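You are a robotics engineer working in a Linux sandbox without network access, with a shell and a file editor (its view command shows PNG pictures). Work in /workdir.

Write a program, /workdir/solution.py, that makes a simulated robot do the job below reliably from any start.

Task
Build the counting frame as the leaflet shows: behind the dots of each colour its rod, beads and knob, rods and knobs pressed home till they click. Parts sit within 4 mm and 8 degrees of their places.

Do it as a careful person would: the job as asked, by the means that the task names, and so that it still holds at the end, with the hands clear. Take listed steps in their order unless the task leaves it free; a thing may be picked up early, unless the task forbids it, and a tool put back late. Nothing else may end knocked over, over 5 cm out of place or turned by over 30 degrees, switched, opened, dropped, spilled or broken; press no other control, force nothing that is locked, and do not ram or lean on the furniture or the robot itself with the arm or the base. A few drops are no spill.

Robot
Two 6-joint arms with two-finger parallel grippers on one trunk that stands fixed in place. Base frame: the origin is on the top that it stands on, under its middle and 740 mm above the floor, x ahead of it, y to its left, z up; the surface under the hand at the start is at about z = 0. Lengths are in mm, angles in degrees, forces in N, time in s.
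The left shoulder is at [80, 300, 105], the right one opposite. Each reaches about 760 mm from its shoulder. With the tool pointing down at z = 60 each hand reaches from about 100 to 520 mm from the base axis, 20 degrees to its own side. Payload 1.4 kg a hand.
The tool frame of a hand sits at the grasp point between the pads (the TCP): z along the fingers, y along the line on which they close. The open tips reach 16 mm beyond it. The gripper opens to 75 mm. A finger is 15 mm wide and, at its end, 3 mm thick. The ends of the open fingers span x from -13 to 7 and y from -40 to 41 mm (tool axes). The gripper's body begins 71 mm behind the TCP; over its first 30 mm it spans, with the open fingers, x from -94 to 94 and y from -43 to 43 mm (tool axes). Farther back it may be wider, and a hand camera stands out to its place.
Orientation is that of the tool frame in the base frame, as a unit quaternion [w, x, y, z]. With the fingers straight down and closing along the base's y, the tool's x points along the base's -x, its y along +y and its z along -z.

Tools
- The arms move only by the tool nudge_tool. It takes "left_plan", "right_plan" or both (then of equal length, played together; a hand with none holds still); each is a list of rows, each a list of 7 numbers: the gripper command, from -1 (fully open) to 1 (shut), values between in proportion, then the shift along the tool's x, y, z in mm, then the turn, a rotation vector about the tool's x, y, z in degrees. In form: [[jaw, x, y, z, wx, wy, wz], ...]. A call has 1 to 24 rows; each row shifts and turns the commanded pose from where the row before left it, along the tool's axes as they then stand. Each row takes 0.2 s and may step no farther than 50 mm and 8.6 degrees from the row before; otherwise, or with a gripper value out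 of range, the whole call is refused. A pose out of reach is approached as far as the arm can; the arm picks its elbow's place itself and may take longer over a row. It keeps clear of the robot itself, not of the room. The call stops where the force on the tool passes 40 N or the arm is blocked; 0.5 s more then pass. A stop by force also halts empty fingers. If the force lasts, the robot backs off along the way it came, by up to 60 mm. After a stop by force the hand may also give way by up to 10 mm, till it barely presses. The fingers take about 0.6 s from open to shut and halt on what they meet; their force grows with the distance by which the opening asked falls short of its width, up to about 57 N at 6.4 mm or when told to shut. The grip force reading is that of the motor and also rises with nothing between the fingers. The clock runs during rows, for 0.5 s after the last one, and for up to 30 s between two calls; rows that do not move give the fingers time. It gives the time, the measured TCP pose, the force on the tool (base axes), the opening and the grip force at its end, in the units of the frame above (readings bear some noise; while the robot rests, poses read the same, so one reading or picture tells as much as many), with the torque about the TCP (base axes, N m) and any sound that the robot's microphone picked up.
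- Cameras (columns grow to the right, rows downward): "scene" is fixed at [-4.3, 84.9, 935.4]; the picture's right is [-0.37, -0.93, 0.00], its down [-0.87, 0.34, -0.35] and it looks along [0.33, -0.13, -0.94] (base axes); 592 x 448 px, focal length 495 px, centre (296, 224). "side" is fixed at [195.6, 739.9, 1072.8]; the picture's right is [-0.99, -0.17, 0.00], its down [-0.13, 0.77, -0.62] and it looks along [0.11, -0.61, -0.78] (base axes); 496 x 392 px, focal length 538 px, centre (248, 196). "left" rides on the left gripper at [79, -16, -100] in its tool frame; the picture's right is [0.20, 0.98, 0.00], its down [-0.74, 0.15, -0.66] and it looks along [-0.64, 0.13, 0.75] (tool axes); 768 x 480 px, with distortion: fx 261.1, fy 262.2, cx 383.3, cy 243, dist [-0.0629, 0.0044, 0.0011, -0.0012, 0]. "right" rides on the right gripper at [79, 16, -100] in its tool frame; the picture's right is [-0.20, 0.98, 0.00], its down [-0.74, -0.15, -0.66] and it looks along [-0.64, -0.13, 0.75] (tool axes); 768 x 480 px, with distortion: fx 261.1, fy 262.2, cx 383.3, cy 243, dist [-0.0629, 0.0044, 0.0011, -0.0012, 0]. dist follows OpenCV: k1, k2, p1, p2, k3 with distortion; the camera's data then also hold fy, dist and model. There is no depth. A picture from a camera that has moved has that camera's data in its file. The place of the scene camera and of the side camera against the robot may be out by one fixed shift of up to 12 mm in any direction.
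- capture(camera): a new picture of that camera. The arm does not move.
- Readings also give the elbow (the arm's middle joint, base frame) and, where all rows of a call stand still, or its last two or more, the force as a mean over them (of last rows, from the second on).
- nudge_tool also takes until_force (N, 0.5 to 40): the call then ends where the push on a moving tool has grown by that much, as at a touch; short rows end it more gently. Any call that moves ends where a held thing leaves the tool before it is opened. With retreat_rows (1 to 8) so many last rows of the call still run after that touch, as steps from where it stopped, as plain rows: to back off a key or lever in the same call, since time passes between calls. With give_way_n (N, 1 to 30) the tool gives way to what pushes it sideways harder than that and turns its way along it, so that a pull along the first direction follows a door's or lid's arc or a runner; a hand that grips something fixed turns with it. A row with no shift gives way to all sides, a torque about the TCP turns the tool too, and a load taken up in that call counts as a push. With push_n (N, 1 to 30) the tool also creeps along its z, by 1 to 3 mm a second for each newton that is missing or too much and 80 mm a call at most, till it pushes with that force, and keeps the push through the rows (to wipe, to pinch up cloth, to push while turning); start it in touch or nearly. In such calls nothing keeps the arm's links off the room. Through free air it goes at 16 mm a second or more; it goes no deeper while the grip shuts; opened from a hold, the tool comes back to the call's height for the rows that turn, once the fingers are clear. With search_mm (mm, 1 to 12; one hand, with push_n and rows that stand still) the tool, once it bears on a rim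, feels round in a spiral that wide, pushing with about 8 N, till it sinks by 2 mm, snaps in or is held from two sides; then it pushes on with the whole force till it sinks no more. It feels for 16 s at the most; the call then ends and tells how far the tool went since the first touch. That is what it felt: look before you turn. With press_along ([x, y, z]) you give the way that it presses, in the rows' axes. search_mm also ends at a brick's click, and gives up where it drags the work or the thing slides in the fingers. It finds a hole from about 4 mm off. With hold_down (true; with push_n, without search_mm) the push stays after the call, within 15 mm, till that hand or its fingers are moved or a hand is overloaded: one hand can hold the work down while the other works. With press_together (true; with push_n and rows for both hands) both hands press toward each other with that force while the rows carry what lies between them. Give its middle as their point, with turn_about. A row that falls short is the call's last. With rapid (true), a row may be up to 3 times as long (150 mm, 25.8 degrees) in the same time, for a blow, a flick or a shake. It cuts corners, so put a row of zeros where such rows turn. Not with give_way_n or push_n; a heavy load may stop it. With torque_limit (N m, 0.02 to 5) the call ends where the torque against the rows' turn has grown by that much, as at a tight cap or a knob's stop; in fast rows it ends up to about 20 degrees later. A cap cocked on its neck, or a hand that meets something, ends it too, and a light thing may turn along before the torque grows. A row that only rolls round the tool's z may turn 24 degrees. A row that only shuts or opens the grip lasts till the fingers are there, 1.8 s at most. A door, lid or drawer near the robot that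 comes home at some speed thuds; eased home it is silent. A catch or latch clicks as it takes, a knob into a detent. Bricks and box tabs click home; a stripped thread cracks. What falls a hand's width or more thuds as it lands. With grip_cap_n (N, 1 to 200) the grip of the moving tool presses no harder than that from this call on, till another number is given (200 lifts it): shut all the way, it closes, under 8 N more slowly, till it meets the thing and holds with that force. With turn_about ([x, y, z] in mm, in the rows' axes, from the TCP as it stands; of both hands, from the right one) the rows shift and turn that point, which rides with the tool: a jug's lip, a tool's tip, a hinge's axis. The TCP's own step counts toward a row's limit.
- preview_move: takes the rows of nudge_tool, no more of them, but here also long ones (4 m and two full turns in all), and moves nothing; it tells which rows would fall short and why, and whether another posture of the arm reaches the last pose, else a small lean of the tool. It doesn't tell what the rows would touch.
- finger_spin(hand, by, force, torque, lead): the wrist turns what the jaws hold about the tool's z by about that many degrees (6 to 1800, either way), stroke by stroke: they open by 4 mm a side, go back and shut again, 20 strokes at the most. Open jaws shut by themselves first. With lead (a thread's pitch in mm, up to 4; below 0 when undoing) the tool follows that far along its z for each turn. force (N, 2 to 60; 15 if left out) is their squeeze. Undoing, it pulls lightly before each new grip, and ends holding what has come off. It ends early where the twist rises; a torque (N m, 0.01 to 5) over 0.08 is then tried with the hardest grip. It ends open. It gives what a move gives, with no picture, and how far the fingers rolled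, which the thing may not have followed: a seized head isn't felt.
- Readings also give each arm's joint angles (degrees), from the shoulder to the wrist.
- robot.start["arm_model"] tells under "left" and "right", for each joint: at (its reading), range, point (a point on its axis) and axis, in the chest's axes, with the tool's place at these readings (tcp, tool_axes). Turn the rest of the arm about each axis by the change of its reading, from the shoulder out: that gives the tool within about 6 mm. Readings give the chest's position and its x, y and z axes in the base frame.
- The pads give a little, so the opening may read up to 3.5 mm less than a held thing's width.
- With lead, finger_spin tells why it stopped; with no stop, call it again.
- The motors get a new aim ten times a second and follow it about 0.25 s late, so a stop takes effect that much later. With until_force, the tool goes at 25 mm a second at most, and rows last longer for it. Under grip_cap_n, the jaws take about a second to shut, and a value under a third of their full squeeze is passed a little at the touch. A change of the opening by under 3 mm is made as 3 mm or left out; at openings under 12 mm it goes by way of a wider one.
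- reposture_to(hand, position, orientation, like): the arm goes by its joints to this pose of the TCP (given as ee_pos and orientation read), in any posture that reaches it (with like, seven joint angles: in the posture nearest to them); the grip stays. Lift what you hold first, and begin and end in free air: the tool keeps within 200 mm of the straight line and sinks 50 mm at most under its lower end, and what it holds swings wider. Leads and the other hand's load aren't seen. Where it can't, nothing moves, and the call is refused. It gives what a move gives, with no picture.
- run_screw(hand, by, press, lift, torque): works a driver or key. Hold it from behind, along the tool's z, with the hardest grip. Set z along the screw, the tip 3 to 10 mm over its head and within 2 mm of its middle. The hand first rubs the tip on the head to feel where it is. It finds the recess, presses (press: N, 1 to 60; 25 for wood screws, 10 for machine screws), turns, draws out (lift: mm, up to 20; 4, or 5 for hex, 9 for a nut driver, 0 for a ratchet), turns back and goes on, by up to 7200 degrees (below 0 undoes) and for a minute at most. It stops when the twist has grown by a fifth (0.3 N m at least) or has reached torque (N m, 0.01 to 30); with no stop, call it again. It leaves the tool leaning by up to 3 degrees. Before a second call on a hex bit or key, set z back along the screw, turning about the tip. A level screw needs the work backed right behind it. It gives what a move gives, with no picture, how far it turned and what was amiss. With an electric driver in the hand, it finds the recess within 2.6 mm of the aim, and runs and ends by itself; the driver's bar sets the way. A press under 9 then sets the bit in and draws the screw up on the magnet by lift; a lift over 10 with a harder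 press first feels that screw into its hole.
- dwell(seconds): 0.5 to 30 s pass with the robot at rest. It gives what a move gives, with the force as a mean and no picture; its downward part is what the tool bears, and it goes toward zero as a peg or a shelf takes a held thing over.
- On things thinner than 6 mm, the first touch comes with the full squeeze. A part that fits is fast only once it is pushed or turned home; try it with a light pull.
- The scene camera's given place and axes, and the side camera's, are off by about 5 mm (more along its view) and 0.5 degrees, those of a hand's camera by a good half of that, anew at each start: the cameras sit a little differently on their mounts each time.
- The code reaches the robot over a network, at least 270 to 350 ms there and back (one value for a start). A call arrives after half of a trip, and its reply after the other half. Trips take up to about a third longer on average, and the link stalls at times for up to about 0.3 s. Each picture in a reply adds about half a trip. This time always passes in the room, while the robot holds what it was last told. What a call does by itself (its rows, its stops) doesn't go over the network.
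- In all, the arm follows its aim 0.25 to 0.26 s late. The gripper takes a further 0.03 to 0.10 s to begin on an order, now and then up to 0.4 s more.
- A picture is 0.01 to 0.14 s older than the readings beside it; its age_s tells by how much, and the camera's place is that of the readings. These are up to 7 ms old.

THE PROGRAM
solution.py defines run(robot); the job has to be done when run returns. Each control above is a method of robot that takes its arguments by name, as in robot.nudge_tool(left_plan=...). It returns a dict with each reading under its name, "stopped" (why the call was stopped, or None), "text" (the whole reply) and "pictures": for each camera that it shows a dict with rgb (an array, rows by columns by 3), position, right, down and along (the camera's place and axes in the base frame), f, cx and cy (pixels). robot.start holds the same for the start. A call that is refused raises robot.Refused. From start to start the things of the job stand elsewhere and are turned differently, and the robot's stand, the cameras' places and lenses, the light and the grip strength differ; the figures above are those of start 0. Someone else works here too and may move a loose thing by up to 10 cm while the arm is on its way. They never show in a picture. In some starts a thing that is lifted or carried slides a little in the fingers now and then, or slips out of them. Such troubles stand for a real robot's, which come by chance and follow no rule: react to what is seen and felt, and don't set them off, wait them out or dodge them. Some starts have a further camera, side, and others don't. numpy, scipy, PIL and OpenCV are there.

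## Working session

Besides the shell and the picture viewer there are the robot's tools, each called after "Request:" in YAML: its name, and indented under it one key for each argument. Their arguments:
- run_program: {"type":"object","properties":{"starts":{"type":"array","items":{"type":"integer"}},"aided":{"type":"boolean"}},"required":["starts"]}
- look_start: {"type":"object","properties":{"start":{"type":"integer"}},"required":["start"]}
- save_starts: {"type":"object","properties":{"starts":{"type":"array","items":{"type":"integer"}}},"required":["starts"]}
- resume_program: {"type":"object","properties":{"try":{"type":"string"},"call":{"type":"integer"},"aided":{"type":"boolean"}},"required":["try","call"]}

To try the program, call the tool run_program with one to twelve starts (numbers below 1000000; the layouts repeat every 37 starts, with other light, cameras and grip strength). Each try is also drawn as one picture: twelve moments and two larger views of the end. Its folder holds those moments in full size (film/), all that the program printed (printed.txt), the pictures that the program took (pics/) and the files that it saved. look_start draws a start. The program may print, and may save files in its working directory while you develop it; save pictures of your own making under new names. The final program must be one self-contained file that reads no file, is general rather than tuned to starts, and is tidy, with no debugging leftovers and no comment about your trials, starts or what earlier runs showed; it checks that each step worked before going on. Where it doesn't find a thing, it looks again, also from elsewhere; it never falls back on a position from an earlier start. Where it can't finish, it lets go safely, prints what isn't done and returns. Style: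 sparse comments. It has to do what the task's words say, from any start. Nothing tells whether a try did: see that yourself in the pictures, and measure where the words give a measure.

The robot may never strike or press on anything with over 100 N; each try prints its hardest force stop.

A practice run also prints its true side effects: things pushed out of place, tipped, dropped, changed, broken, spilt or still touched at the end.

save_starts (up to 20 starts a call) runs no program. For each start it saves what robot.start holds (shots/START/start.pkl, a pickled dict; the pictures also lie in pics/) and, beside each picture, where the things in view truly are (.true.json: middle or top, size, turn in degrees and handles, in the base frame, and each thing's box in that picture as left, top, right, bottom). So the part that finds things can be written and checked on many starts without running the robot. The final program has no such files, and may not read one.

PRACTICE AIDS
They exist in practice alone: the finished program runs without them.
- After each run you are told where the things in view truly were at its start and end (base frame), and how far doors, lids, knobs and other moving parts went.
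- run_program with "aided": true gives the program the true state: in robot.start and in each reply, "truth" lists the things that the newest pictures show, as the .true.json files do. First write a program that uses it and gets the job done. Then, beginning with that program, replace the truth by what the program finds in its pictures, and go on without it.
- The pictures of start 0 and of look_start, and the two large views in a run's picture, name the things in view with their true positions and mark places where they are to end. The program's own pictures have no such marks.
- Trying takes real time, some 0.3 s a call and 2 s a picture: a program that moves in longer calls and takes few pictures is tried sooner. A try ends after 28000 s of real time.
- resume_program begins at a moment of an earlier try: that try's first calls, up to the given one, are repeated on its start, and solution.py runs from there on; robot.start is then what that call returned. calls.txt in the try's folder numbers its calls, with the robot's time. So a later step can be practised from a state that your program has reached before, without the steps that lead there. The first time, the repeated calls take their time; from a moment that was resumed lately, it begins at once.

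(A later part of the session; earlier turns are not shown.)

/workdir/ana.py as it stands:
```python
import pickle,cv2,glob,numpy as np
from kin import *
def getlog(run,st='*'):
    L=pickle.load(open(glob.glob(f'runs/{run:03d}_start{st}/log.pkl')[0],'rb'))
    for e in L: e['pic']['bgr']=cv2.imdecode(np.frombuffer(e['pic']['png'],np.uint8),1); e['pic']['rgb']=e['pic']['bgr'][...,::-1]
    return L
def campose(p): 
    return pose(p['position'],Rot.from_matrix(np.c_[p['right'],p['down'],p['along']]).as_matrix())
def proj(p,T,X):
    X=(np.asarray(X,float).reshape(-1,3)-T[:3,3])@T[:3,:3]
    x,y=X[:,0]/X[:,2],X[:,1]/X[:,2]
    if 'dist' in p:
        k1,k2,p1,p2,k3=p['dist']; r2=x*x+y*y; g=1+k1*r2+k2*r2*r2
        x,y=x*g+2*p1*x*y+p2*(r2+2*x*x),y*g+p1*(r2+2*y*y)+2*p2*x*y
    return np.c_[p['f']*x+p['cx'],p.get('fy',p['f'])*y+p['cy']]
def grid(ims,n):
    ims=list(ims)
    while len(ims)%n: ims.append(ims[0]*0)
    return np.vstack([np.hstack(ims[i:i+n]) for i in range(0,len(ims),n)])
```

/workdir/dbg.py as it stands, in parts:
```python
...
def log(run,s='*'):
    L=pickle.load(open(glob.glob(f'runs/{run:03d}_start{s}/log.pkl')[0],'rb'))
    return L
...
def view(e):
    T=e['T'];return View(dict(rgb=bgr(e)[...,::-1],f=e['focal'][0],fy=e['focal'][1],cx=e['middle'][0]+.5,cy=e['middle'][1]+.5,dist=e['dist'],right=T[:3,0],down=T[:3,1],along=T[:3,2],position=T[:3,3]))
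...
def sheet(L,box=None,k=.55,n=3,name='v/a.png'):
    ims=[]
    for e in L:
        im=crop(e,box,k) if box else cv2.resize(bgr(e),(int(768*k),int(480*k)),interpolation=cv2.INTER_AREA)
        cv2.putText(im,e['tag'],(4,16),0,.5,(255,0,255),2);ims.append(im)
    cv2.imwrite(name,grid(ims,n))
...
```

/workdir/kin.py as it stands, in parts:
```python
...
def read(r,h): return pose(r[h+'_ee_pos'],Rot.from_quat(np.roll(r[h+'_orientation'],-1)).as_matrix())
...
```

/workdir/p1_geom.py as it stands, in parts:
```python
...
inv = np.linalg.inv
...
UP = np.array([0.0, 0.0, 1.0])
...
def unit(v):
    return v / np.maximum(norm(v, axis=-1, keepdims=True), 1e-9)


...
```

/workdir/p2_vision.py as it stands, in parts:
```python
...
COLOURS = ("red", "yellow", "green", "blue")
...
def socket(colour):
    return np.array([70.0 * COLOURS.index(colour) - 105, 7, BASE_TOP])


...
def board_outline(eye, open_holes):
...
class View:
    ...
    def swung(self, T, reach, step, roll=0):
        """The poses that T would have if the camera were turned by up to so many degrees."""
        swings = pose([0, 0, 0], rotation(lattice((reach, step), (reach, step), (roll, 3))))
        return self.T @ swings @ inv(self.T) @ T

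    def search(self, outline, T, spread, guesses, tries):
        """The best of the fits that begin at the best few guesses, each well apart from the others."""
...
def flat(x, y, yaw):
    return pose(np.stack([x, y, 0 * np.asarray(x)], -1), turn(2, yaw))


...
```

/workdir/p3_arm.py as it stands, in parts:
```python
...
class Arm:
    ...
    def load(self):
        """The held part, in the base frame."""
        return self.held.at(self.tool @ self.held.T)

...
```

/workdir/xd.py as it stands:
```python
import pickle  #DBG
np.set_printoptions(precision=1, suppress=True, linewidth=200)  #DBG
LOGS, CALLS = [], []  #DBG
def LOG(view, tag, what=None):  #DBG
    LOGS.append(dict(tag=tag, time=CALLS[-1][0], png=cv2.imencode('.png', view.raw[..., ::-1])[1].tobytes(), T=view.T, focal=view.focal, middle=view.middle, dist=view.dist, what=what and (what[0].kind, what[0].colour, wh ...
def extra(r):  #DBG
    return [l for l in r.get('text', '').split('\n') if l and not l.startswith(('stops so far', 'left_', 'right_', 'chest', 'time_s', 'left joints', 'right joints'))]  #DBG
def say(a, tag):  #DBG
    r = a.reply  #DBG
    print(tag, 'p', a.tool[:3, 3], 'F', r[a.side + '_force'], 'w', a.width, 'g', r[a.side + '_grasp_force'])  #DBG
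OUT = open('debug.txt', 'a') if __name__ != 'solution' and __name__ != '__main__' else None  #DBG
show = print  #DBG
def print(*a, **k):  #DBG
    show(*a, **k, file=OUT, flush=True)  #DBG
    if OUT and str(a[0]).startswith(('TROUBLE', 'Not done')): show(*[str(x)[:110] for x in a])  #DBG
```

Request:
run_program:
  starts: [0,1,3]

```text
start 0: the program ran to its end; ended at 3356 s after 1795 calls; force stops 1, the hardest at 40 N; side effects: count rod blue is still touched; picture: runs/022_start0/film.png
truly, at the start (base frame, mm): counting frame base middle [341.0, -7.0, 18.0], turned -156.0 degrees; red dough bead middle [396.0, 277.0, 22.0], turned 92.0 degrees; yellow dough bead middle [270.0, -212.0, 22.0], turned 137.0 degrees; yellow dough bead middle [249.0, 270.0, 22.0], turned -80.0 degrees; green dough bead middle [323.0, 271.0, 22.0], turned -174.0 degrees; green dough bead middle [471.0, 277.0, 22.0], turned -33.0 degrees; green dough bead middle [274.0, -290.0, 22.0], turned 106.0 degrees; blue dough bead middle [248.0, 187.0, 22.0], turned -127.0 degrees; blue dough bead middle [326.0, 188.0, 22.0], turned 14.0 degrees; blue dough bead middle [470.0, 196.0, 22.0], turned 155.0 degrees; blue dough bead middle [397.0, 194.0, 22.0], turned -64.0 degrees; red rod middle [483.0, -276.0, 43.0], turned -90.0 degrees; red knob middle [346.0, -292.0, 20.0], turned -90.0 degrees; yellow rod middle [483.0, -180.0, 60.0], turned -90.0 degrees; yellow knob middle [413.0, -212.0, 20.0], turned -90.0 degrees; green rod middle [483.0, -324.0, 77.0], turned -90.0 degrees
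truly, at the end (base frame, mm): counting frame base middle [342.0, -8.0, 18.0], turned -156.0 degrees; red dough bead middle [396.0, 277.0, 22.0], turned 92.0 degrees; yellow dough bead middle [270.0, -212.0, 22.0], turned 137.0 degrees; yellow dough bead middle [249.0, 270.0, 22.0], turned -80.0 degrees; green dough bead middle [323.0, 271.0, 22.0], turned -174.0 degrees; green dough bead middle [471.0, 277.0, 22.0], turned -33.0 degrees; green dough bead middle [274.0, -290.0, 22.0], turned 106.0 degrees; blue dough bead middle [248.0, 187.0, 22.0], turned -127.0 degrees; blue dough bead middle [326.0, 188.0, 22.0], turned 14.0 degrees; blue dough bead middle [470.0, 196.0, 22.0], turned 155.0 degrees; blue dough bead middle [397.0, 194.0, 22.0], turned -64.0 degrees; red rod middle [483.0, -276.0, 43.0], turned -90.0 degrees; red knob middle [346.0, -292.0, 20.0], turned -90.0 degrees; yellow rod middle [483.0, -180.0, 60.0], turned -90.0 degrees; yellow knob middle [413.0, -212.0, 20.0], turned -90.0 degrees; green rod middle [483.0, -324.0, 77.0], turned -90.0 degrees
TROUBLE the blue rod did not click 1015.7 212
TROUBLE the blue rod did not click 1769.0 421
TROUBLE the blue rod did not click 2522.9 630
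TROUBLE the blue rod did not click 3272.9 835

start 1: the program ran to its end; ended at 1167 s after 580 calls; force stops 0; side effects: count rod blue is still touched; picture: runs/022_start1/film.png
truly, at the start (base frame, mm): counting frame base middle [303.0, -15.0, 18.0], turned 178.0 degrees; red dough bead middle [402.0, 251.0, 22.0], turned 81.0 degrees; yellow dough bead middle [241.0, -227.0, 22.0], turned 150.0 degrees; yellow dough bead middle [257.0, 271.0, 22.0], turned -91.0 degrees; green dough bead middle [329.0, 258.0, 22.0], turned 175.0 degrees; green dough bead middle [476.0, 238.0, 22.0], turned -44.0 degrees; green dough bead middle [263.0, -303.0, 22.0], turned 119.0 degrees; blue dough bead middle [240.0, 190.0, 22.0], turned -138.0 degrees; blue dough bead middle [317.0, 176.0, 22.0], turned 3.0 degrees; blue dough bead middle [460.0, 157.0, 22.0], turned 144.0 degrees; blue dough bead middle [388.0, 169.0, 22.0], turned -75.0 degrees; red rod middle [463.0, -240.0, 43.0], turned -77.0 degrees; red knob middle [333.0, -287.0, 20.0], turned -77.0 degrees; yellow rod middle [441.0, -146.0, 60.0], turned -77.0 degrees; yellow knob middle [380.0, -194.0, 20.0], turned -77.0 degrees; green rod middle [474.0, -287.0, 77.0], turned -77.0 degrees
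truly, at the end (base frame, mm): counting frame base middle [303.0, -15.0, 18.0], turned 178.0 degrees; red dough bead middle [402.0, 251.0, 22.0], turned 81.0 degrees; yellow dough bead middle [241.0, -227.0, 22.0], turned 150.0 degrees; yellow dough bead middle [257.0, 271.0, 22.0], turned -91.0 degrees; green dough bead middle [329.0, 258.0, 22.0], turned 175.0 degrees; green dough bead middle [476.0, 238.0, 22.0], turned -44.0 degrees; green dough bead middle [263.0, -303.0, 22.0], turned 119.0 degrees; blue dough bead middle [240.0, 190.0, 22.0], turned -138.0 degrees; blue dough bead middle [317.0, 176.0, 22.0], turned 3.0 degrees; blue dough bead middle [460.0, 157.0, 22.0], turned 144.0 degrees; blue dough bead middle [388.0, 169.0, 22.0], turned -75.0 degrees; red rod middle [463.0, -240.0, 43.0], turned -77.0 degrees; red knob middle [333.0, -287.0, 20.0], turned -77.0 degrees; yellow rod middle [441.0, -146.0, 60.0], turned -77.0 degrees; yellow knob middle [380.0, -194.0, 20.0], turned -77.0 degrees; green rod middle [474.0, -287.0, 77.0], turned -77.0 degrees

start 3: the program ran to its end; ended at 1309 s after 598 calls; force stops 0; side effects: count rod blue is still touched; picture: runs/022_start3/film.png
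truly, at the start (base frame, mm): counting frame base middle [331.0, -32.0, 18.0], turned -23.0 degrees; red dough bead middle [344.0, 245.0, 22.0], turned 92.0 degrees; yellow dough bead middle [177.0, -270.0, 22.0], turned 142.0 degrees; yellow dough bead middle [198.0, 238.0, 22.0], turned -80.0 degrees; green dough bead middle [272.0, 238.0, 22.0], turned -174.0 degrees; green dough bead middle [420.0, 246.0, 22.0], turned -33.0 degrees; green dough bead middle [188.0, -349.0, 22.0], turned 111.0 degrees; blue dough bead middle [197.0, 155.0, 22.0], turned -127.0 degrees; blue dough bead middle [276.0, 155.0, 22.0], turned 14.0 degrees; blue dough bead middle [419.0, 164.0, 22.0], turned 155.0 degrees; blue dough bead middle [346.0, 162.0, 22.0], turned -64.0 degrees; red rod middle [395.0, -317.0, 43.0], turned -85.0 degrees; red knob middle [259.0, -344.0, 20.0], turned -85.0 degrees; yellow rod middle [387.0, -221.0, 60.0], turned -85.0 degrees; yellow knob middle [319.0, -259.0, 20.0], turned -85.0 degrees; green rod middle [398.0, -364.0, 77.0], turned -85.0 degrees
truly, at the end (base frame, mm): counting frame base middle [331.0, -32.0, 18.0], turned -23.0 degrees; red dough bead middle [344.0, 245.0, 22.0], turned 92.0 degrees; yellow dough bead middle [177.0, -270.0, 22.0], turned 142.0 degrees; yellow dough bead middle [198.0, 238.0, 22.0], turned -80.0 degrees; green dough bead middle [272.0, 238.0, 22.0], turned -174.0 degrees; green dough bead middle [420.0, 246.0, 22.0], turned -33.0 degrees; green dough bead middle [188.0, -349.0, 22.0], turned 111.0 degrees; blue dough bead middle [197.0, 155.0, 22.0], turned -127.0 degrees; blue dough bead middle [276.0, 155.0, 22.0], turned 14.0 degrees; blue dough bead middle [419.0, 164.0, 22.0], turned 155.0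 degrees; blue dough bead middle [346.0, 162.0, 22.0], turned -64.0 degrees; red rod middle [395.0, -317.0, 43.0], turned -85.0 degrees; red knob middle [259.0, -344.0, 20.0], turned -85.0 degrees; yellow rod middle [387.0, -221.0, 60.0], turned -85.0 degrees; yellow knob middle [319.0, -259.0, 20.0], turned -85.0 degrees; green rod middle [399.0, -364.0, 77.0], turned -85.0 degrees
```

```bash
cd /workdir; for s in 0 1 3; do grep TRIAL runs/022_start$s/debug.txt | head -28 | sed 's/TRIAL rod //; s/  */ /g; s/\[ /[/g' | cut -c1-150 | awk -v s=$s 'NR<=15 || s==0 || NR<=21'; grep -v TRIAL runs/022_start$s/debug.txt | tail -n +5 | head -$((s==0?26:10)) | cut -c1-140; done
```

```text
lean 0 way 1 da 0.0 ds 0.0 h [-0.2 1.1 5.8] p1 [-0. -0.7 0.5] 0.2 p2 [-0. -0.7 0.5] 0.2 p3 [-0.6 0.2 -7.2] 2.7 slip [0.6 0.1 -0. ] IN 
lean 0 way 1 da 1.5 ds 0.0 h [3.3 -0.2 7.8] p1 [1.8 -1.4 1.9] 0.1 p2 [1.8 -1.4 1.9] 0.1 p3 [2.3 -1.8 1.8] 5.7 slip [0. 0. 0.1] -- 
lean 0 way 1 da -1.5 ds 0.0 h [-2.1 -0.4 6.9] p1 [-1.2 0.5 -2.3] -0.7 p2 [-1.2 0.5 -2.3] -0.7 p3 [-1.3 0.5 -10. ] 3.3 slip [-0.2 -0. 0.1] IN 
lean 0 way 1 da 0.0 ds 1.0 h [1.5 1.4 6. ] p1 [1.3 -0.7 1.6] 1.6 p2 [1.3 -0.7 1.6] 1.6 p3 [0.8 -0.5 0.9] 5.1 slip [0. 0.1 -0.3] -- 
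lean 0 way 1 da 0.0 ds -1.0 h [-0.9 -1. 6.1] p1 [-0.2 -0.8 1.1] 0.2 p2 [-0.2 -0.8 1.1] 0.2 p3 [-0.9 0.2 -6.4] 2.9 slip [-0.1 -0. 0.4] IN 
lean 0 way 1 da 0.0 ds 2.0 h [-0.5 0.9 5.7] p1 [-0.1 2. 1. ] -0.3 p2 [-0.1 2. 1. ] -0.3 p3 [-0.8 0.7 -4.6] 1.5 slip [0.1 -0.1 0.2] -- 
lean 0 way 1 da 0.0 ds -2.0 h [-0.2 -2.5 5.6] p1 [0.8 -0.4 1.6] 1.4 p2 [0.8 -0.4 1.6] 1.4 p3 [-1. 0.2 -4.6] 2.1 slip [0.2 0.1 -0.2] -- 
lean 7 way -1 da 0.0 ds 0.0 h [3.8 -0. 6. ] p1 [4.7 -1.9 2.6] -1.1 p2 [4.7 -1.9 2.6] 5.0 p3 [5.1 -2. 2.5] 0.7 slip [-0. -0. 0.2] -- 
lean 7 way -1 da 1.5 ds 0.0 h [5.1 -0.1 5.5] p1 [6.1 -0. 2.5] -1.3 p2 [5.7 0. 2.5] 3.7 p3 [6.5 0.3 2.5] 3.6 slip [0. 0. 0.2] -- 
lean 7 way -1 da -1.5 ds 0.0 h [2.3 -0.2 7.9] p1 [3.4 -1.6 2.7] -0.2 p2 [3.4 -1.6 2.7] 4.6 p3 [3.9 -1.6 2.6] 1.4 slip [-0.2 -0.1 1.4] -- 
lean 7 way -1 da 0.0 ds 1.0 h [3.2 0.5 6.2] p1 [4.4 1.1 2.4] -0.5 p2 [4.4 1.2 2.4] 4.4 p3 [4.7 0.5 2.5] 3.0 slip [-0.3 -0.1 1.4] -- 
lean 7 way -1 da 0.0 ds -1.0 h [3.7 -1.7 6.6] p1 [4.8 -1.6 2.6] -1.7 p2 [4.6 -1.5 2.6] 3.9 p3 [4.3 -0.2 2.7] 0.3 slip [-0.1 -0. 0.7] -- 
lean 7 way -1 da 0.0 ds 2.0 h [4.1 1.3 5.9] p1 [2.7 2.5 2.5] -0.6 p2 [2.7 2.5 2.4] 4.3 p3 [3.1 2.6 2.6] 0.5 slip [-0. -0. 0.7] -- 
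lean 7 way -1 da 0.0 ds -2.0 h [4.7 -1.2 7.2] p1 [2.9 -1.4 2.5] 0.0 p2 [2.9 -1.4 2.6] 3.9 p3 [2.9 -1.4 2.7] -0.1 slip [0.1 -0. 0.3] -- 
lean 7 way 1 da 0.0 ds 0.0 h [-3.5 0.4 7.2] p1 [-1.4 -0.4 0.5] -2.9 p2 [-0.9 0.2 -1.3] -2.1 p3 [-1.4 0.3 -9.7] 2.0 slip [-0.3 -0.1 -0.4] IN 
lean 7 way 1 da 1.5 ds 0.0 h [-2.5 0.8 6.2] p1 [-1.9 -0.1 0.1] -1.9 p2 [-1.5 0.2 -2.5] -1.5 p3 [-1.6 0.5 -11.9] 1.7 slip [-0.5 -0.1 -0.2] IN 
lean 7 way 1 da -1.5 ds 0.0 h [-4.1 0.2 6.2] p1 [-4.6 0.1 1.7] -2.2 p2 [-1.1 0.2 -2.4] -2.1 p3 [-1. 0.5 -11.1] 1.6 slip [0.1 -0. -0.3] IN 
lean 7 way 1 da 0.0 ds 1.0 h [-3. 0.8 6.7] p1 [-3.7 0.5 1.4] -1.0 p2 [-1.4 0.4 -3. ] -1.9 p3 [-1.4 0.6 -10.9] 1.6 slip [-0.2 -0.1 -0.1] IN 
lean 7 way 1 da 0.0 ds -1.0 h [-2.4 0.2 6.6] p1 [-5.7 -0.8 2.4] -0.3 p2 [-1.1 -0.5 1.3] 0.0 p3 [-1.6 0.3 -8.3] 2.5 slip [-0.4 -0.1 0.1] IN 
lean 7 way 1 da 0.0 ds 2.0 h [-3.1 3.8 6.9] p1 [-3.2 2.1 2.4] -1.6 p2 [-1.3 0.6 -2.3] -2.1 p3 [-1.4 0.7 -11.3] 2.8 slip [-0.1 -0.1 0.5] IN 
lean 7 way 1 da 0.0 ds -2.0 h [-3.2 -1.1 7.2] p1 [-4.5 -2.2 3.2] -1.5 p2 [-4.3 -2.2 3.2] 0.5 p3 [-3.4 -2.1 2.7] 5.9 slip [-0. -0.1 0.1] -- 
lean 0 way -1 da 0.0 ds 0.0 h [3. -0.8 6.9] p1 [2.8 -0.6 3.1] 0.1 p2 [2.7 -0.5 3.1] 3.7 p3 [4.9 -0.5 2.9] 6.0 slip [-0. 0. 0.2] -- 
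lean 0 way -1 da 1.5 ds 0.0 h [3.9 0.1 7.5] p1 [3.4 0.2 3.2] 0.8 p2 [3.4 0.2 3.1] 4.2 p3 [5.5 0.3 2.9] 6.8 slip [0. -0. 0.2] -- 
lean 0 way -1 da -1.5 ds 0.0 h [-2.2 -0.1 3.7] p1 [2.2 0.2 2.5] 0.9 p2 [2.2 0.2 2.3] 4.4 p3 [2.2 0.1 2.2] 5.4 slip [-0.9 -0.1 -0.2] -- 
lean 0 way -1 da 0.0 ds 1.0 h [3.2 0.8 6.8] p1 [2.7 0.8 3.2] 0.4 p2 [2.6 0.8 3.2] 5.1 p3 [5.6 0.8 2.9] 5.8 slip [0.1 -0. 0.1] -- 
lean 0 way -1 da 0.0 ds -1.0 h [3.5 -3.6 7.4] p1 [1.8 -1.6 2.9] -0.8 p2 [1.7 -1.6 2.9] 6.5 p3 [3. -1.6 2.9] 7.5 slip [0.2 -0. -0.1] -- 
lean 0 way -1 da 0.0 ds 2.0 h [2.8 1.4 6.4] p1 [4.3 2.9 3.2] -0.7 p2 [4.2 3. 3.1] 2.3 p3 [6.8 3.1 2.9] 5.4 slip [-0. -0. 0.1] -- 
lean 0 way -1 da 0.0 ds -2.0 h [2.9 -2.4 6.3] p1 [3.1 -2.4 3.3] 0.3 p2 [3. -2.3 3.2] 3.5 p3 [5.6 -2. 3. ] 6.6 slip [0.1 -0.1 -0. ] -- 
  seen [ 0.4 -2.7  0.4] 0.94 1.0 [-0.6  0. ]
  seen [-0.4 -0.3  0.4] 0.93 0.97 [-0.9  0.1]
shut [ 39.5  -1.1 111.6] p [ 491.2 -219.6  128.2] F [-3.9, -0.1, 0.1] w 10.7 g 57.4
  held [ 2.   0.2 -0.5] 0.9833491932213702
  hover [-0.2 -1.3 10. ]
  hover [1.1 1.1 8.2]
  hover [-1.7  0.4 14.6]
  hover [2.8 1.4 6.9]
  tap [1.1 3.6 3. ]
  hover [ 0.2  2.  14.1]
  hover [ 1.7 -1.   5.9]
  tap [-1.3 -1.1 -7.3]
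  press 5 p [259.5 -46.  143.9] F [1.6, 2.1, 10.0] w 10.7 g 57.6
  press 9 p [259.  -45.9 143.6] F [0.2, -0.9, 12.7] w 10.7 g 56.8
  press 13 p [259.  -46.6 143. ] F [0.4, 0.5, 16.9] w 10.7 g 56.7
  press 17 p [258.8 -46.9 142.5] F [0.2, -0.7, 19.7] w 10.7 g 57.1
  press 22 p [258.  -47.6 138.3] F [-0.5, -0.5, 23.4] w 10.7 g 57.3
  press 27 p [257.9 -47.8 136.9] F [-1.8, -1.5, 26.2] w 10.7 g 57.0
  press 32 p [257.8 -48.  136.4] F [-1.0, -2.1, 32.0] w 10.7 g 57.2
  press 37 p [257.7 -48.1 136.1] F [-2.7, -3.9, 35.0] w 10.7 g 57.5
TROUBLE the blue rod did not click 1015.7 212
stock 16 [] rest [] [ 369.3 -440.   531.6]
  hover [-0.9 -0.4 13. ]
  hover [ 1.7 -1.5  5.1]
  hover [ 0.2  0.9 14.5]
  hover [1.1 1.9 6.9]
lean 0 way 1 da 0.0 ds 0.0 h [0.3 0.1 6. ] p1 [0.8 -0.7 3.3] 1.5 p2 [0.8 -0.7 3.3] 1.5 p3 [0.7 0. 2.4] 5.3 slip [0.8 0.1 -1.8] -- 
lean 0 way 1 da 1.5 ds 0.0 h [3.3 -0.6 8.9] p1 [3.1 -0.2 4.2] 1.4 p2 [3.1 -0.2 4.2] 1.4 p3 [4.8 1.1 4.1] 4.2 slip [-0. 0. -0.1] -- 
lean 0 way 1 da -1.5 ds 0.0 h [-3.6 -0. 5.2] p1 [-2.2 0.5 -3.7] -1.2 p2 [-2.2 0.5 -3.7] -1.2 p3 [-2.1 0.4 -12.2] 2.1 slip [0.2 0.2 -0.3] IN 
lean 0 way 1 da 0.0 ds 1.0 h [2.9 1.9 5.8] p1 [0.8 0.4 1.7] 0.9 p2 [0.8 0.4 1.7] 0.9 p3 [0.8 0.4 1.5] 8.2 slip [0.2 0. -1.5] -- 
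lean 0 way 1 da 0.0 ds -1.0 h [0.9 -0.8 6.4] p1 [0.1 0. 1.1] -0.6 p2 [0.1 0. 1.1] -0.6 p3 [-0.2 0. 0.4] 5.6 slip [0.6 0.2 -2.2] -- 
lean 0 way 1 da 0.0 ds 2.0 h [1.2 1.8 6. ] p1 [0.5 1.8 3.7] 0.6 p2 [0.5 1.8 3.7] 0.6 p3 [0.3 1.7 3.4] 6.1 slip [0.1 0. -0.2] -- 
lean 0 way 1 da 0.0 ds -2.0 h [-1.4 -3.2 6.9] p1 [-0.3 -2.1 4.3] 1.9 p2 [-0.3 -2.1 4.3] 1.9 p3 [-0.4 -2.2 4. ] 5.7 slip [-0.1 -0. 0. ] -- 
lean 7 way -1 da 0.0 ds 0.0 h [3. -0.5 4.2] p1 [3.1 -0.5 3.7] 1.2 p2 [2.9 -0.3 3.8] 4.2 p3 [3. 0.4 3.8] 0.6 slip [0.2 -0. -0.2] -- 
lean 7 way -1 da 1.5 ds 0.0 h [8.8 -0. 10. ] p1 [3.1 -0.7 3.6] 0.3 p2 [2.5 -0.4 3.6] 1.9 p3 [-1.4 0.1 -4.8] -1.4 slip [-0.2 -0.1 1.2] -- 
lean 7 way -1 da -1.5 ds 0.0 h [5.1 0.5 9.2] p1 [3.2 -0.1 3.5] 1.0 p2 [3. -0. 3.5] 3.7 p3 [1.9 -0.1 3.4] 0.5 slip [0.4 0.1 -0.3] -- 
lean 7 way -1 da 0.0 ds 1.0 h [3.8 0.7 6.4] p1 [3.5 0.8 3.5] 1.3 p2 [3.4 0.8 3.5] 4.1 p3 [4. 0.9 3.4] 1.0 slip [0.3 0. -0.2] -- 
lean 7 way -1 da 0.0 ds -1.0 h [5.2 -1.2 6.5] p1 [2.9 -1.3 3.4] 1.1 p2 [2.8 -1.3 3.4] 5.0 p3 [3.4 -1.2 3.3] -0.7 slip [0.5 0. -0.1] -- 
lean 7 way -1 da 0.0 ds 2.0 h [4.1 2.4 7.9] p1 [3.5 2.2 3.3] 0.8 p2 [3.4 2.2 3.3] 3.8 p3 [2.6 2. 3.2] 2.8 slip [0.2 0. -0. ] -- 
lean 7 way -1 da 0.0 ds -2.0 h [3.8 -2.3 5.1] p1 [3.3 -2.1 3.1] 0.5 p2 [3.1 -1.9 3.1] 4.2 p3 [3.6 -2.1 3.1] -1.5 slip [0.2 -0. -0.2] -- 
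lean 7 way 1 da 0.0 ds 0.0 h [-2.1 -1.4 6.6] p1 [-1.6 0.7 0.4] -1.3 p2 [-1.5 0.6 -1.6] -2.4 p3 [-1.1 0.7 -10.5] 3.0 slip [0.2 -0. -0.2] IN 
lean 7 way 1 da 1.5 ds 0.0 h [-0.8 -1. 6.8] p1 [-1.4 0.2 1.1] -1.9 p2 [-1.3 0.3 -1.4] -1.2 p3 [-1.2 0.8 -8.6] 1.3 slip [-0.1 -0.1 1. ] IN 
lean 7 way 1 da -1.5 ds 0.0 h [-3.8 -0.2 6.3] p1 [-4.7 -0.3 2.1] -0.8 p2 [-4.7 -0.5 2.4] 1.2 p3 [-0.8 0.5 -5.1] 2.0 slip [0.5 0. -1. ] IN 
lean 7 way 1 da 0.0 ds 1.0 h [-2.9 1. 6.2] p1 [-1.9 -0.3 1.7] 0.1 p2 [-1.5 0.4 -2.2] -2.6 p3 [-1.2 0.6 -9.6] 1.2 slip [-0.1 -0.1 0.9] IN 
lean 7 way 1 da 0.0 ds -1.0 h [-4.2 -1.5 5.8] p1 [-3.5 -1.5 3.2] 0.3 p2 [-1. 0.2 -2.3] -3.1 p3 [-1. 0.8 -8.6] 1.5 slip [0.3 -0.1 0.2] IN 
lean 7 way 1 da 0.0 ds 2.0 h [-3.7 2.7 5.7] p1 [-3.5 2.5 2.2] 0.3 p2 [-0.7 2.3 2.4] 2.5 p3 [-0.2 1.4 0.9] 5.7 slip [0.7 -0. -0.5] -- 
lean 7 way 1 da 0.0 ds -2.0 h [-2.2 -2.9 5.4] p1 [-2.9 -3. 2.4] 0.2 p2 [-2.8 -3.1 2.6] 3.9 p3 [-0.7 0.7 -2.8] 1.8 slip [0.3 0. -0.9] -- 
  seen [-4.1 -0.5 -0.1] 0.97 1.0 [-2.3 -0.8]
  seen [ 0.2 -0.3  0. ] 0.87 1.0 [-2.7 -0.8]
shut [ 35.5   0.2 113.7] p [ 467.  -184.4  128.1] F [-2.0, -1.3, 0.5] w 10.7 g 58.9
  held [1.  1.  1.5] 0.3525993307630894
  hover [-1.5 -3.2 11.5]
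  hover [-1.   0.8  4.9]
  hover [-0.2 -0.4 13.5]
  hover [1.8 2.2 8.9]
  tap [1.6 1.1 3. ]
  hover [-0.3  0.8 14.6]
lean 0 way 1 da 0.0 ds 0.0 h [-1.9 -0.9 6. ] p1 [-0.7 -0.4 0. ] 0.0 p2 [-0.7 -0.4 0. ] 0.0 p3 [0.5 0.1 -7.9] 2.1 slip [-0.1 -0. 0.3] IN 
lean 0 way 1 da 1.5 ds 0.0 h [0.7 0.5 7.4] p1 [6. 0.6 2. ] -1.5 p2 [6. 0.6 2. ] -1.5 p3 [8.6 0.6 1.9] 4.7 slip [-1.6 -0.1 0.8] -- 
lean 0 way 1 da -1.5 ds 0.0 h [-3.2 0.3 5.1] p1 [-1.1 0.5 -0. ] 1.0 p2 [-1.1 0.5 -0. ] 1.0 p3 [1. 0.1 -10.7] 2.6 slip [-0.2 -0. 0.1] IN 
lean 0 way 1 da 0.0 ds 1.0 h [2. 1.8 8.5] p1 [1.2 1.1 1.4] -3.2 p2 [1.2 1.1 1.4] -3.2 p3 [1.2 1.2 1.5] 5.2 slip [-0. -0. 0.1] -- 
lean 0 way 1 da 0.0 ds -1.0 h [1.2 -1. 6.7] p1 [-0.4 -1.2 -0.2] -1.8 p2 [-0.4 -1.2 -0.2] -1.8 p3 [1.6 -1.1 -0.6] 5.1 slip [0. 0. -0.] -- 
lean 0 way 1 da 0.0 ds 2.0 h [-1.2 2.6 6.4] p1 [-0.1 2.4 1.2] -0.7 p2 [-0.1 2.4 1.2] -0.7 p3 [1.2 1.6 0.1] 3.8 slip [-0.1 -0.1 -0. ] -- 
lean 0 way 1 da 0.0 ds -2.0 h [-3.9 -0.4 6.3] p1 [0.2 -1.1 0.2] -2.9 p2 [0.2 -1.1 0.2] -2.9 p3 [0.5 -0.9 -0.1] 4.0 slip [-0.1 0.1 -1.2] -- 
lean 7 way -1 da 0.0 ds 0.0 h [4.1 1.4 5.9] p1 [3.3 0.5 1.4] 1.0 p2 [3.2 0.5 1.4] 3.9 p3 [1.9 0.8 2.6] -0.3 slip [0. -0. -0.3] -- 
lean 7 way -1 da 1.5 ds 0.0 h [4.9 -0.1 2.5] p1 [2.5 -0. 1.5] -1.4 p2 [0.1 -0.2 -1.4] 4.1 p3 [0.1 -0.1 -7.1] -4.0 slip [-0.1 -0.1 1.1] IN 
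lean 7 way -1 da -1.5 ds 0.0 h [7.3 0.5 10.2] p1 [0. -0.2 -4.9] -2.4 p2 [0. -0. -5.9] 1.7 p3 [-0.3 -0.3 -14.6] -0.8 slip [-0.2 -0.1 1.5] IN 
lean 7 way -1 da 0.0 ds 1.0 h [4.1 1.1 7.3] p1 [1.6 1.1 0.6] 1.1 p2 [0. 0.1 -2.4] 2.8 p3 [-0.2 -0.3 -8.8] -3.6 slip [0.1 -0.1 1.4] IN 
lean 7 way -1 da 0.0 ds -1.0 h [6. -0.5 6. ] p1 [3.9 -0.8 2. ] -0.2 p2 [3.6 -0.7 2.1] 4.0 p3 [3.7 -0.6 2.3] 4.3 slip [0.2 -0. 0.1] -- 
lean 7 way -1 da 0.0 ds 2.0 h [5.6 2.6 8. ] p1 [2.6 2.4 1.8] 0.1 p2 [2.5 2.4 1.9] 0.9 p3 [2.4 2.6 2.5] -0.7 slip [0. -0.1 1.2] -- 
lean 7 way -1 da 0.0 ds -2.0 h [4.2 -3.2 7.4] p1 [5.2 -2.3 2.4] 0.8 p2 [5.1 -2.2 2.5] 4.3 p3 [5.6 -2.2 2.1] 0.3 slip [0.2 0. -0.4] -- 
lean 7 way 1 da 0.0 ds 0.0 h [-6.4 0.8 2.5] p1 [-6.6 1.1 1.7] 10.5 p2 [-6.4 1. 1.7] 2.9 p3 [-6. 1.1 1.6] 9.1 slip [0.7 -0.1 -0.4] -- 
lean 7 way 1 da 1.5 ds 0.0 h [-6.4 1.1 1.8] p1 [-6.3 1.1 1.7] 6.1 p2 [-6.1 1.1 1.7] 3.3 p3 [-0.6 1.5 1.1] 4.8 slip [0.7 -0.1 -0.2] -- 
lean 7 way 1 da -1.5 ds 0.0 h [-9.7 2.5 9.2] p1 [-2.7 1.2 1.7] 1.8 p2 [-0.2 0.4 -2.3] -0.6 p3 [7.4 4.3 2.6] 4.3 slip [-0.1 0. 0. ] -- 
lean 7 way 1 da 0.0 ds 1.0 h [-6.9 0.4 2.8] p1 [-1.7 1. 0.3] -0.9 p2 [-0.4 0.2 -4.4] -2.2 p3 [-1. 0.7 -5.3] 2.3 slip [0. -0.2 -0.1] IN 
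lean 7 way 1 da 0.0 ds -1.0 h [-8.6 -0.4 6.2] p1 [0.6 0.2 1.1] -0.3 p2 [0.6 0.1 1.1] 1.3 p3 [9.3 5.2 2.8] 2.6 slip [0.1 0. 0.4] -- 
lean 7 way 1 da 0.0 ds 2.0 h [-4. 1.4 4.8] p1 [-5.3 3.3 2. ] 2.2 p2 [-5.1 3.2 2. ] -2.9 p3 [1.4 8.1 5.5] 2.7 slip [-0. -0. 0.1] -- 
lean 7 way 1 da 0.0 ds -2.0 h [-4.6 -2.1 5.8] p1 [-0.8 -2. 2.4] 1.5 p2 [0.1 0.1 -2.3] 3.7 p3 [8.3 3.6 2.9] 3.1 slip [0.5 -0. -0.3] -- 
  seen [-1.   0.8  0.3] 0.95 1.0 [-0.4  0.1]
  seen [0.3 0.2 0.3] 0.97 0.97 [-0.7 -0. ]
shut [ 48.8   0.3 108. ] p [ 406.7 -264.7  127.8] F [-3.1, -0.4, -0.1] w 10.5 g 59.4
  held [ 0.2 -0.2 -0.3] 0.23372214685832077
  hover [-0.7  0.9 13.5]
  hover [2.  1.5 5.9]
   !! 712.8 ['right hand out of reach, approached as far as the arm can: row 1 (row 1: joint 4 at its end (1 is at the shoulder); short by 3
  hover [-1.6 -0.2 13.6]
  hover [3.6 2.7 8.3]
  tap [5.5 2.3 3.7]
```

```bash
cd /workdir && grep -n 'snap\|!!' runs/022_start0/debug.txt | cut -c1-200 | head -5;  grep -A9 'press 5' runs/022_start0/debug.txt | grep 'press \(5\|17\|22\|37\)' | cut -c1-100; grep '!!' runs/022_start3/debug.txt | cut -c1-200 | head -3; cat > /tmp/a.py <<'E'
exec(open('dbg.py').read())
L=log(22,0)
C=pickle.load(open('runs/022_start0/calls.pkl','rb'))
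np.set_printoptions(precision=2)
for c in C:
    if 985<c[0]<1020 and c[10] is not None: print(c[0],'read',c[8],'aim-read',c[10]-c[8],c[5],c[9])
sheet(L[208:214],(250,0,520,420),1.0,6)
E
python3 /tmp/a.py
```

```text
187:   !! 3270.9 ['stopped in row 5 (right hand): the force on the tool passed its limit at 40 N (the readings are from after the stop); the commanded pose is now the measured one']
  press 5 p [259.5 -46.  143.9] F [1.6, 2.1, 10.0] w 10.7 g 57.6
  press 17 p [258.8 -46.9 142.5] F [0.2, -0.7, 19.7] w 10.7 g 57.1
  press 22 p [258.  -47.6 138.3] F [-0.5, -0.5, 23.4] w 10.7 g 57.3
  press 37 p [257.7 -48.1 136.1] F [-2.7, -3.9, 35.0] w 10.7 g 57.5
  press 5 p [261.3 -46.8 143.3] F [1.3, 3.0, 8.1] w 10.7 g 56.9
  press 17 p [260.8 -47.8 141.8] F [-2.6, -0.6, 18.1] w 10.7 g 56.7
  press 22 p [260.1 -48.8 137.8] F [-0.9, -1.4, 22.7] w 10.7 g 57.0
  press 37 p [259.5 -49.4 135.1] F [-1.8, -2.7, 37.5] w 10.7 g 56.3
  press 5 p [260.2 -46.4 143.3] F [1.3, 1.2, 9.4] w 10.7 g 57.7
  press 17 p [259.7 -47.1 141.3] F [-1.8, -2.6, 18.3] w 10.7 g 57.1
  press 22 p [259.  -48.4 136.7] F [-1.6, -0.8, 23.2] w 10.7 g 57.1
  press 37 p [257.8 -48.9 134.9] F [-1.5, -2.7, 37.1] w 10.7 g 57.0
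  press 5 p [262.3 -44.5 144.3] F [0.0, 1.3, 10.8] w 10.7 g 56.6
  press 17 p [261.9 -45.5 139.8] F [-1.3, -0.3, 20.3] w 10.7 g 57.6
  press 22 p [261.5 -46.8 137.5] F [-1.3, -2.4, 24.6] w 10.7 g 57.1
  press 37 p [262.  -44.7 143.4] F [-2.4, -1.6, 1.3] w 10.7 g 57.3
   !! 712.8 ['right hand out of reach, approached as far as the arm can: row 1 (row 1: joint 4 at its end (1 is at the shoulder); short by 3.0 mm and 0.0 degrees)']
986.8 read [50.38  2.46 92.77 67.16 -0.15 -0.02] aim-read [-0.21 -0.47  0.39 -0.24  0.36  0.39] [2.1, 5.1, 2.7] [-0.08, 0.02, -0.05]
989.4 read [50.31  2.1  94.99 65.45 -0.63  0.48] aim-read [-0.23 -0.32  0.26 -0.41 -0.05 -0.03] [2.6, 4.0, 1.7] [-0.03, 0.08, 0.0]
993.4 read [51.18  5.09 94.5  65.59 -0.95  0.32] aim-read [-0.02  0.61 -0.43 -0.71 -0.04  0.4 ] [-2.3, -3.9, -2.1] [0.02, 0.0, -0.01]
996.0 read [51.25  4.51 95.42 64.83 -0.9   0.3 ] aim-read [-0.09  0.    1.12 -1.32 -0.09  0.33] [2.6, 1.8, 4.8] [-0.07, 0.11, 0.02]
998.2 read [51.37  4.33 95.81 64.58 -1.08  0.2 ] aim-read [-0.21  1.28  1.87 -0.86  0.25  0.38] [1.6, 2.1, 10.0] [-0.01, 0.05, 0.03]
1000.4 read [51.3   4.33 95.87 64.57 -0.91  0.24] aim-read [-0.14  2.16  2.73 -0.67  0.26  0.29] [0.2, -0.9, 12.7] [0.1, -0.03, -0.01]
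1002.6 read [51.31  4.15 96.2  64.36 -1.06  0.26] aim-read [-0.15  3.22  3.3  -0.32  0.49  0.25] [0.4, 0.5, 16.9] [0.04, -0.01, -0.03]
1004.8 read [51.27  4.06 96.41 64.24 -1.06  0.29] aim-read [-0.11  4.18  4.01  0.    0.69  0.17] [0.2, -0.7, 19.7] [0.13, -0.15, 0.0]
1007.0 read [51.23  4.37 96.97 64.   -1.01  0.27] aim-read [-0.07  4.97  4.59  0.45  0.83  0.14] [-0.5, -0.5, 23.4] [0.17, -0.18, -0.02]
1009.3 read [51.26  4.53 97.09 63.97 -1.03  0.24] aim-read [-0.1   5.85  5.53  0.09  0.99  0.13] [-1.8, -1.5, 26.2] [0.17, -0.3, -0.07]
1011.5 read [51.42  4.55 97.16 63.94 -1.15  0.2 ] aim-read [-0.26  6.9   6.54 -0.07  1.3   0.12] [-1.0, -2.1, 32.0] [0.28, -0.24, -0.07]
1013.7 read [51.37  4.5  97.3  63.84 -1.15  0.15] aim-read [-0.21  8.02  7.5   0.01  1.62  0.09] [-2.7, -3.9, 35.0] [0.28, -0.3, -0.05]
1015.7 read [51.35  3.55 97.12 63.47 -0.99 -0.  ] aim-read [-0.05  0.95  0.18  0.36 -0.16  0.15] [-3.6, -4.7, -2.3] [0.24, -0.16, 0.0]
```

View /workdir/v/a.png

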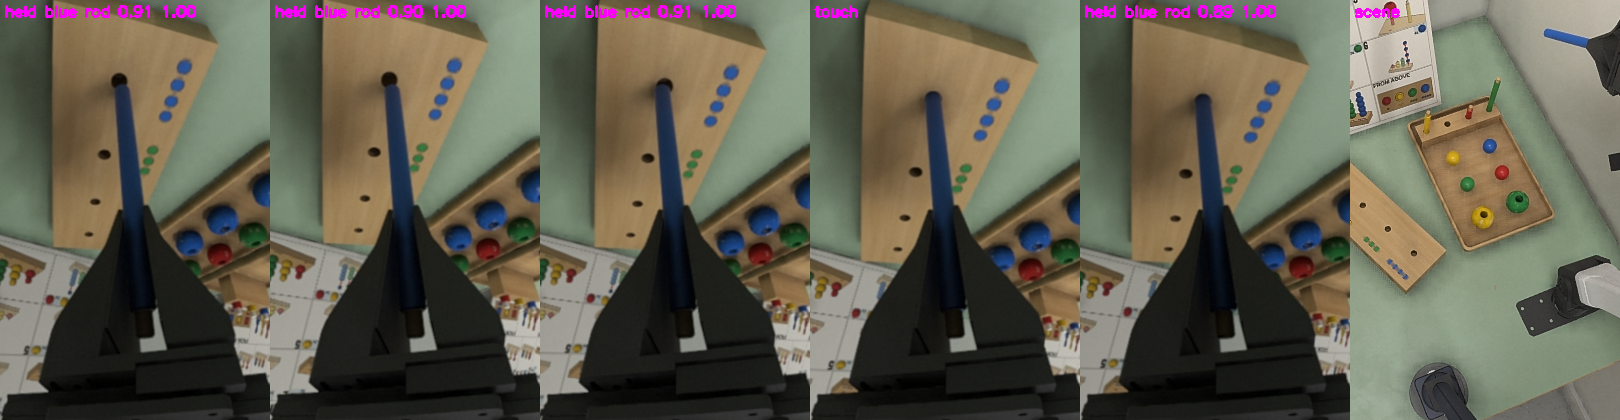

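```bash
cd /workdir && cat > /tmp/a.py <<'E'
exec(open('dbg.py').read())
def rel(run,s,b,idx,col='blue'):
    L=log(run,s)
    G,mounts,start=pickle.load(open(f'runs/{run:03d}_start{s}/shots.pkl','rb'))
    site=flat(*b)
    for i in idx(L):
        e=L[i];v=view(e);v.clear[240:,:][:,230:540]=0
        f=v.search(lambda eye: board_outline(eye,[c for c in COLOURS if c!=col]),site,[9,9,6,2,2,3],v.swung(site,5,.6),3)
        tool=inv(f.X)@inv(mounts[1])
        p=tool[:3,3]-socket(col);ah=unit(-tool[:3,0]*[1,1,0]);A=np.array([ah,np.cross(UP,ah),UP])
        out=''
        if e['what']:
            T=inv(f.X)@inv(v.T)@e['what'][2];out=('rod',A@(T[:3,3]-socket(col)),np.degrees(A@T[:3,2])[:2])
        print(run,s,i,e['tag'],'tcp',A@p,'jaw tilt',round(np.degrees(tool[2,1]),1),f.found,f.seen,*out)
rel(22,0,(349,2,-156.),lambda L:[210,211,212,419,420,421])
rel(21,0,(349,2,-156.),lambda L:range([i for i,e in enumerate(L) if e['tag']=='let go'][0]-2,[i for i,e in enumerate(L) if e['tag']=='let go'][0]+1))
rel(20,0,(349,2,-156.),lambda L:[14,15,16])
rel(21,2,(258,-55,164.),lambda L:range(15,21))
E
python3 /tmp/a.py
```

```text
22 0 210 held blue rod 0.91 1.00 tcp [  3.39  -2.01 123.98] jaw tilt 0.3 226.0 270.0 rod [ -0.26  -1.54 123.13] [-0.26  0.21]
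22 0 211 touch tcp [  6.72   0.5  110.55] jaw tilt 0.1 206.0 238.0
22 0 212 held blue rod 0.89 1.00 tcp [  4.3    0.64 107.13] jaw tilt 0.2 206.0 238.0 rod [  0.67   1.04 107.12] [-1.95  0.77]
22 0 419 held blue rod 0.91 1.00 tcp [  3.31   0.34 124.75] jaw tilt 0.6 227.0 275.0 rod [ -0.57   0.82 123.82] [-0.31 -0.09]
22 0 420 touch tcp [  7.26  -0.45 111.94] jaw tilt 0.6 207.0 239.0
22 0 421 held blue rod 0.91 1.00 tcp [  4.66  -1.13 106.3 ] jaw tilt 1.1 207.0 239.0 rod [  0.81  -0.76 106.84] [-2.05 -0.19]
21 0 14 held blue rod 0.91 1.00 tcp [  0.71   0.44 125.09] jaw tilt 0.1 227.0 268.0 rod [  0.27   0.19 124.63] [0.14 0.05]
21 0 15 held blue rod 0.91 1.00 tcp [  4.73   0.09 113.71] jaw tilt 0.3 209.0 241.0 rod [  4.36  -0.18 113.18] [1.06 0.11]
21 0 16 let go tcp [  0.18   0.23 103.23] jaw tilt 0.6 196.0 230.0
20 0 14 held blue rod 0.91 1.00 tcp [  0.5    1.3  126.87] jaw tilt 0.4 229.0 273.0 rod [  0.81   1.11 126.12] [ 0.06 -0.2 ]
20 0 15 held blue rod 0.91 1.00 tcp [  4.61  -0.34 112.48] jaw tilt 0.5 209.0 240.0 rod [  4.97  -0.57 111.96] [ 1.   -0.06]
20 0 16 let go tcp [ -0.93  -0.22 103.58] jaw tilt 0.9 193.0 227.0
21 2 15 held blue rod 0.83 1.00 tcp [  3.8   -0.56 123.48] jaw tilt 0.7 283.0 316.0 rod [  4.08   0.19 123.88] [1.46 0.05]
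21 2 16 held blue rod 0.85 1.00 tcp [  2.48  -0.63 128.38] jaw tilt 0.7 288.0 314.0 rod [  2.78   0.07 129.53] [ 0.59 -0.01]
21 2 17 held blue rod 0.84 1.00 tcp [  6.49  -0.55 123.4 ] jaw tilt 0.7 278.0 317.0 rod [  6.76   0.19 123.19] [2.68 0.11]
21 2 18 held blue rod 0.82 1.00 tcp [  5.16  -0.85 129.16] jaw tilt 0.8 283.0 314.0 rod [  5.41  -0.12 129.02] [1.37 0.01]
21 2 19 held blue rod 0.83 1.00 tcp [  6.83  -0.61 113.83] jaw tilt 0.8 276.0 321.0 rod [  7.13   0.16 114.11] [2.84 0.26]
21 2 20 held blue rod 0.38 1.00 tcp [-6.36  0.05 86.97] jaw tilt 1.0 263.0 299.0 rod [-6.05  0.2  88.28] [ 1.55 -0.82]
```

```bash
cd /workdir && cat > /tmp/a.py <<'E'
exec(open('dbg.py').read())
C=pickle.load(open('runs/022_start3/calls.pkl','rb'))
np.set_printoptions(precision=2)
C=[c for c in C if c[10] is not None and c[1]=='right']
k=[i for i,c in enumerate(C) if c[7]]
print([C[i][0] for i in k][:20], C[k[0]][7])
for c in C[k[0]-62:k[0]-40]+C[k[0]-5:k[0]+2]: print(c[0],'read',c[8],'aim-read',c[10]-c[8],c[5])
E
python3 /tmp/a.py
```

```text
[712.8] ['right hand out of reach, approached as far as the arm can: row 1 (row 1: joint 4 at its end (1 is at the shoulder); short by 3.0 mm and 0.0 degrees)']
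450.5 read [30.26 30.59 57.77 72.2   1.58 -6.41] aim-read [ 0.23  0.9  -0.47  0.2  -0.57 -0.19] [-5.7, -3.5, -3.8]
452.7 read [29.96 31.38 57.22 72.26  1.47 -6.45] aim-read [-0.27  0.53 -0.32  0.26 -0.28 -0.14] [-5.3, -2.7, -2.7]
456.2 read [29.97 32.81 56.07 72.74  1.34 -6.56] aim-read [-0.29  0.93  0.21 -0.22 -0.15 -0.03] [-5.8, -1.6, -0.7]
462.1 read [29.83 29.3  62.03 68.38  1.62 -6.43] aim-read [-0.28 -0.5   1.95 -1.74  0.36 -0.16] [4.3, 4.1, 3.8]
464.7 read [29.82 30.35 58.42 70.87  1.84 -6.46] aim-read [-0.23  0.01  0.58  0.01  0.11 -0.13] [-5.6, -3.0, -3.7]
467.4 read [29.63 30.37 58.45 71.02  1.76 -6.02] aim-read [-0.31  1.11 -1.1   1.33 -0.41  0.21] [-1.3, -0.2, -0.5]
469.6 read [29.61 30.35 58.58 71.93  1.59 -6.12] aim-read [-0.49 -0.6   0.73 -0.3  -0.18  0.29] [4.1, 2.0, 2.1]
473.3 read [29.58 32.24 57.1  72.04  1.52 -6.09] aim-read [-0.37  0.91 -0.06 -0.41 -0.11  0.26] [-7.1, -3.1, -2.9]
478.5 read [29.48 29.85 61.15 69.13  1.64 -5.99] aim-read [-0.15 -0.66  2.22 -2.08 -0.52  0.08] [3.4, 3.2, 4.0]
481.6 read [29.46 30.11 59.02 71.33  1.77 -5.87] aim-read [-0.13  0.86 -1.02  0.44 -0.47 -0.03] [-5.1, -2.5, -4.3]
487.9 read [30.55 19.82 75.65 57.95  0.73 -6.53] aim-read [-0.13 -0.79  0.98 -0.93 -0.04  0.12] [5.8, 3.0, 2.6]
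490.1 read [30.31 20.25 75.87 57.49  0.58 -6.62] aim-read [-0.32  0.59  0.23 -0.12 -0.1  -0.  ] [-2.2, -0.2, -0.6]
493.5 read [30.16 20.98 75.61 57.73  0.74 -6.54] aim-read [-0.18  1.08 -0.19 -0.35 -0.26 -0.09] [-3.6, -1.9, 1.0]
497.9 read [30.35 19.93 77.29 56.51  0.62 -6.56] aim-read [ 0.03 -0.24  0.82  0.86 -0.14 -0.06] [5.2, 3.3, 3.9]
504.1 read [29.99 25.11 68.83 63.13  1.09 -6.43] aim-read [-0.09  1.32 -0.46  0.33 -0.04 -0.2 ] [-5.8, -3.1, -2.3]
508.9 read [29.97 29.5  61.62 68.37  1.14 -6.48] aim-read [-0.13  1.65 -0.31  0.27  0.02 -0.14] [-5.8, -2.9, -0.3]
511.6 read [29.8  29.85 60.11 69.8   1.14 -6.45] aim-read [ 0.04  0.61 -0.81  0.52  0.02 -0.18] [-4.5, -2.5, -3.1]
517.5 read [29.97 20.72 74.77 58.24  1.6  -5.93] aim-read [ 0.33 -1.12  1.15 -0.82 -0.09 -0.18] [4.8, 1.4, 3.1]
519.6 read [29.97 20.46 76.37 56.9   1.6  -5.92] aim-read [ 0.25  0.98 -0.94  0.76  0.19  0.07] [1.1, 0.8, 1.4]
522.6 read [29.96 20.72 76.03 57.57  1.73 -5.7 ] aim-read [ 0.26  1.21 -0.25  0.09  0.06 -0.15] [-4.8, -2.7, -1.4]
527.0 read [29.95 19.53 78.18 56.38  1.64 -5.79] aim-read [ 0.28 -0.09  0.42  1.28  0.15 -0.07] [7.6, 4.7, 4.1]
533.3 read [30.27 24.55 70.99 61.78  1.11 -5.88] aim-read [ 0.16  1.46 -1.59  1.44 -0.06  0.02] [-3.9, -3.2, -4.5]
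694.1 read [29.9  28.53 63.35 66.63  1.43 -5.25] aim-read [ 0.1   2.44 -1.81  1.59  0.34 -0.14] [-5.7, -3.8, 1.0]
696.5 read [29.91 30.48 60.12 69.03  1.43 -5.17] aim-read [ 0.1   2.27 -1.33  1.2   0.46 -0.22] [-5.0, -4.1, 0.3]
699.2 read [29.92 30.48 59.21 70.04  1.46 -5.19] aim-read [ 0.09  1.14 -1.69  1.22  0.22 -0.16] [-6.9, -3.5, -4.9]
706.0 read [30.12 42.17 38.98 84.43  1.62 -5.76] aim-read [-0.11  0.71 -0.59  0.59  0.19 -0.26] [-10.6, -6.0, -5.4]
711.3 read [30.1  44.65 34.87 87.52  1.57 -6.1 ] aim-read [ -0.09   8.08 -14.97   8.73   0.3   -0.2 ] [1.9, 0.0, 1.2]
712.8 read [30.12 44.6  34.98 87.46  1.57 -6.11] aim-read [-0.5  -0.88 -1.33  1.01  0.26 -0.17] [1.3, 1.3, 1.3]
716.0 read [30.08 45.3  34.08 88.13  1.61 -6.1 ] aim-read [-0.49  1.38 -0.66  0.33  0.23 -0.18] [3.1, 2.7, 10.5]
```

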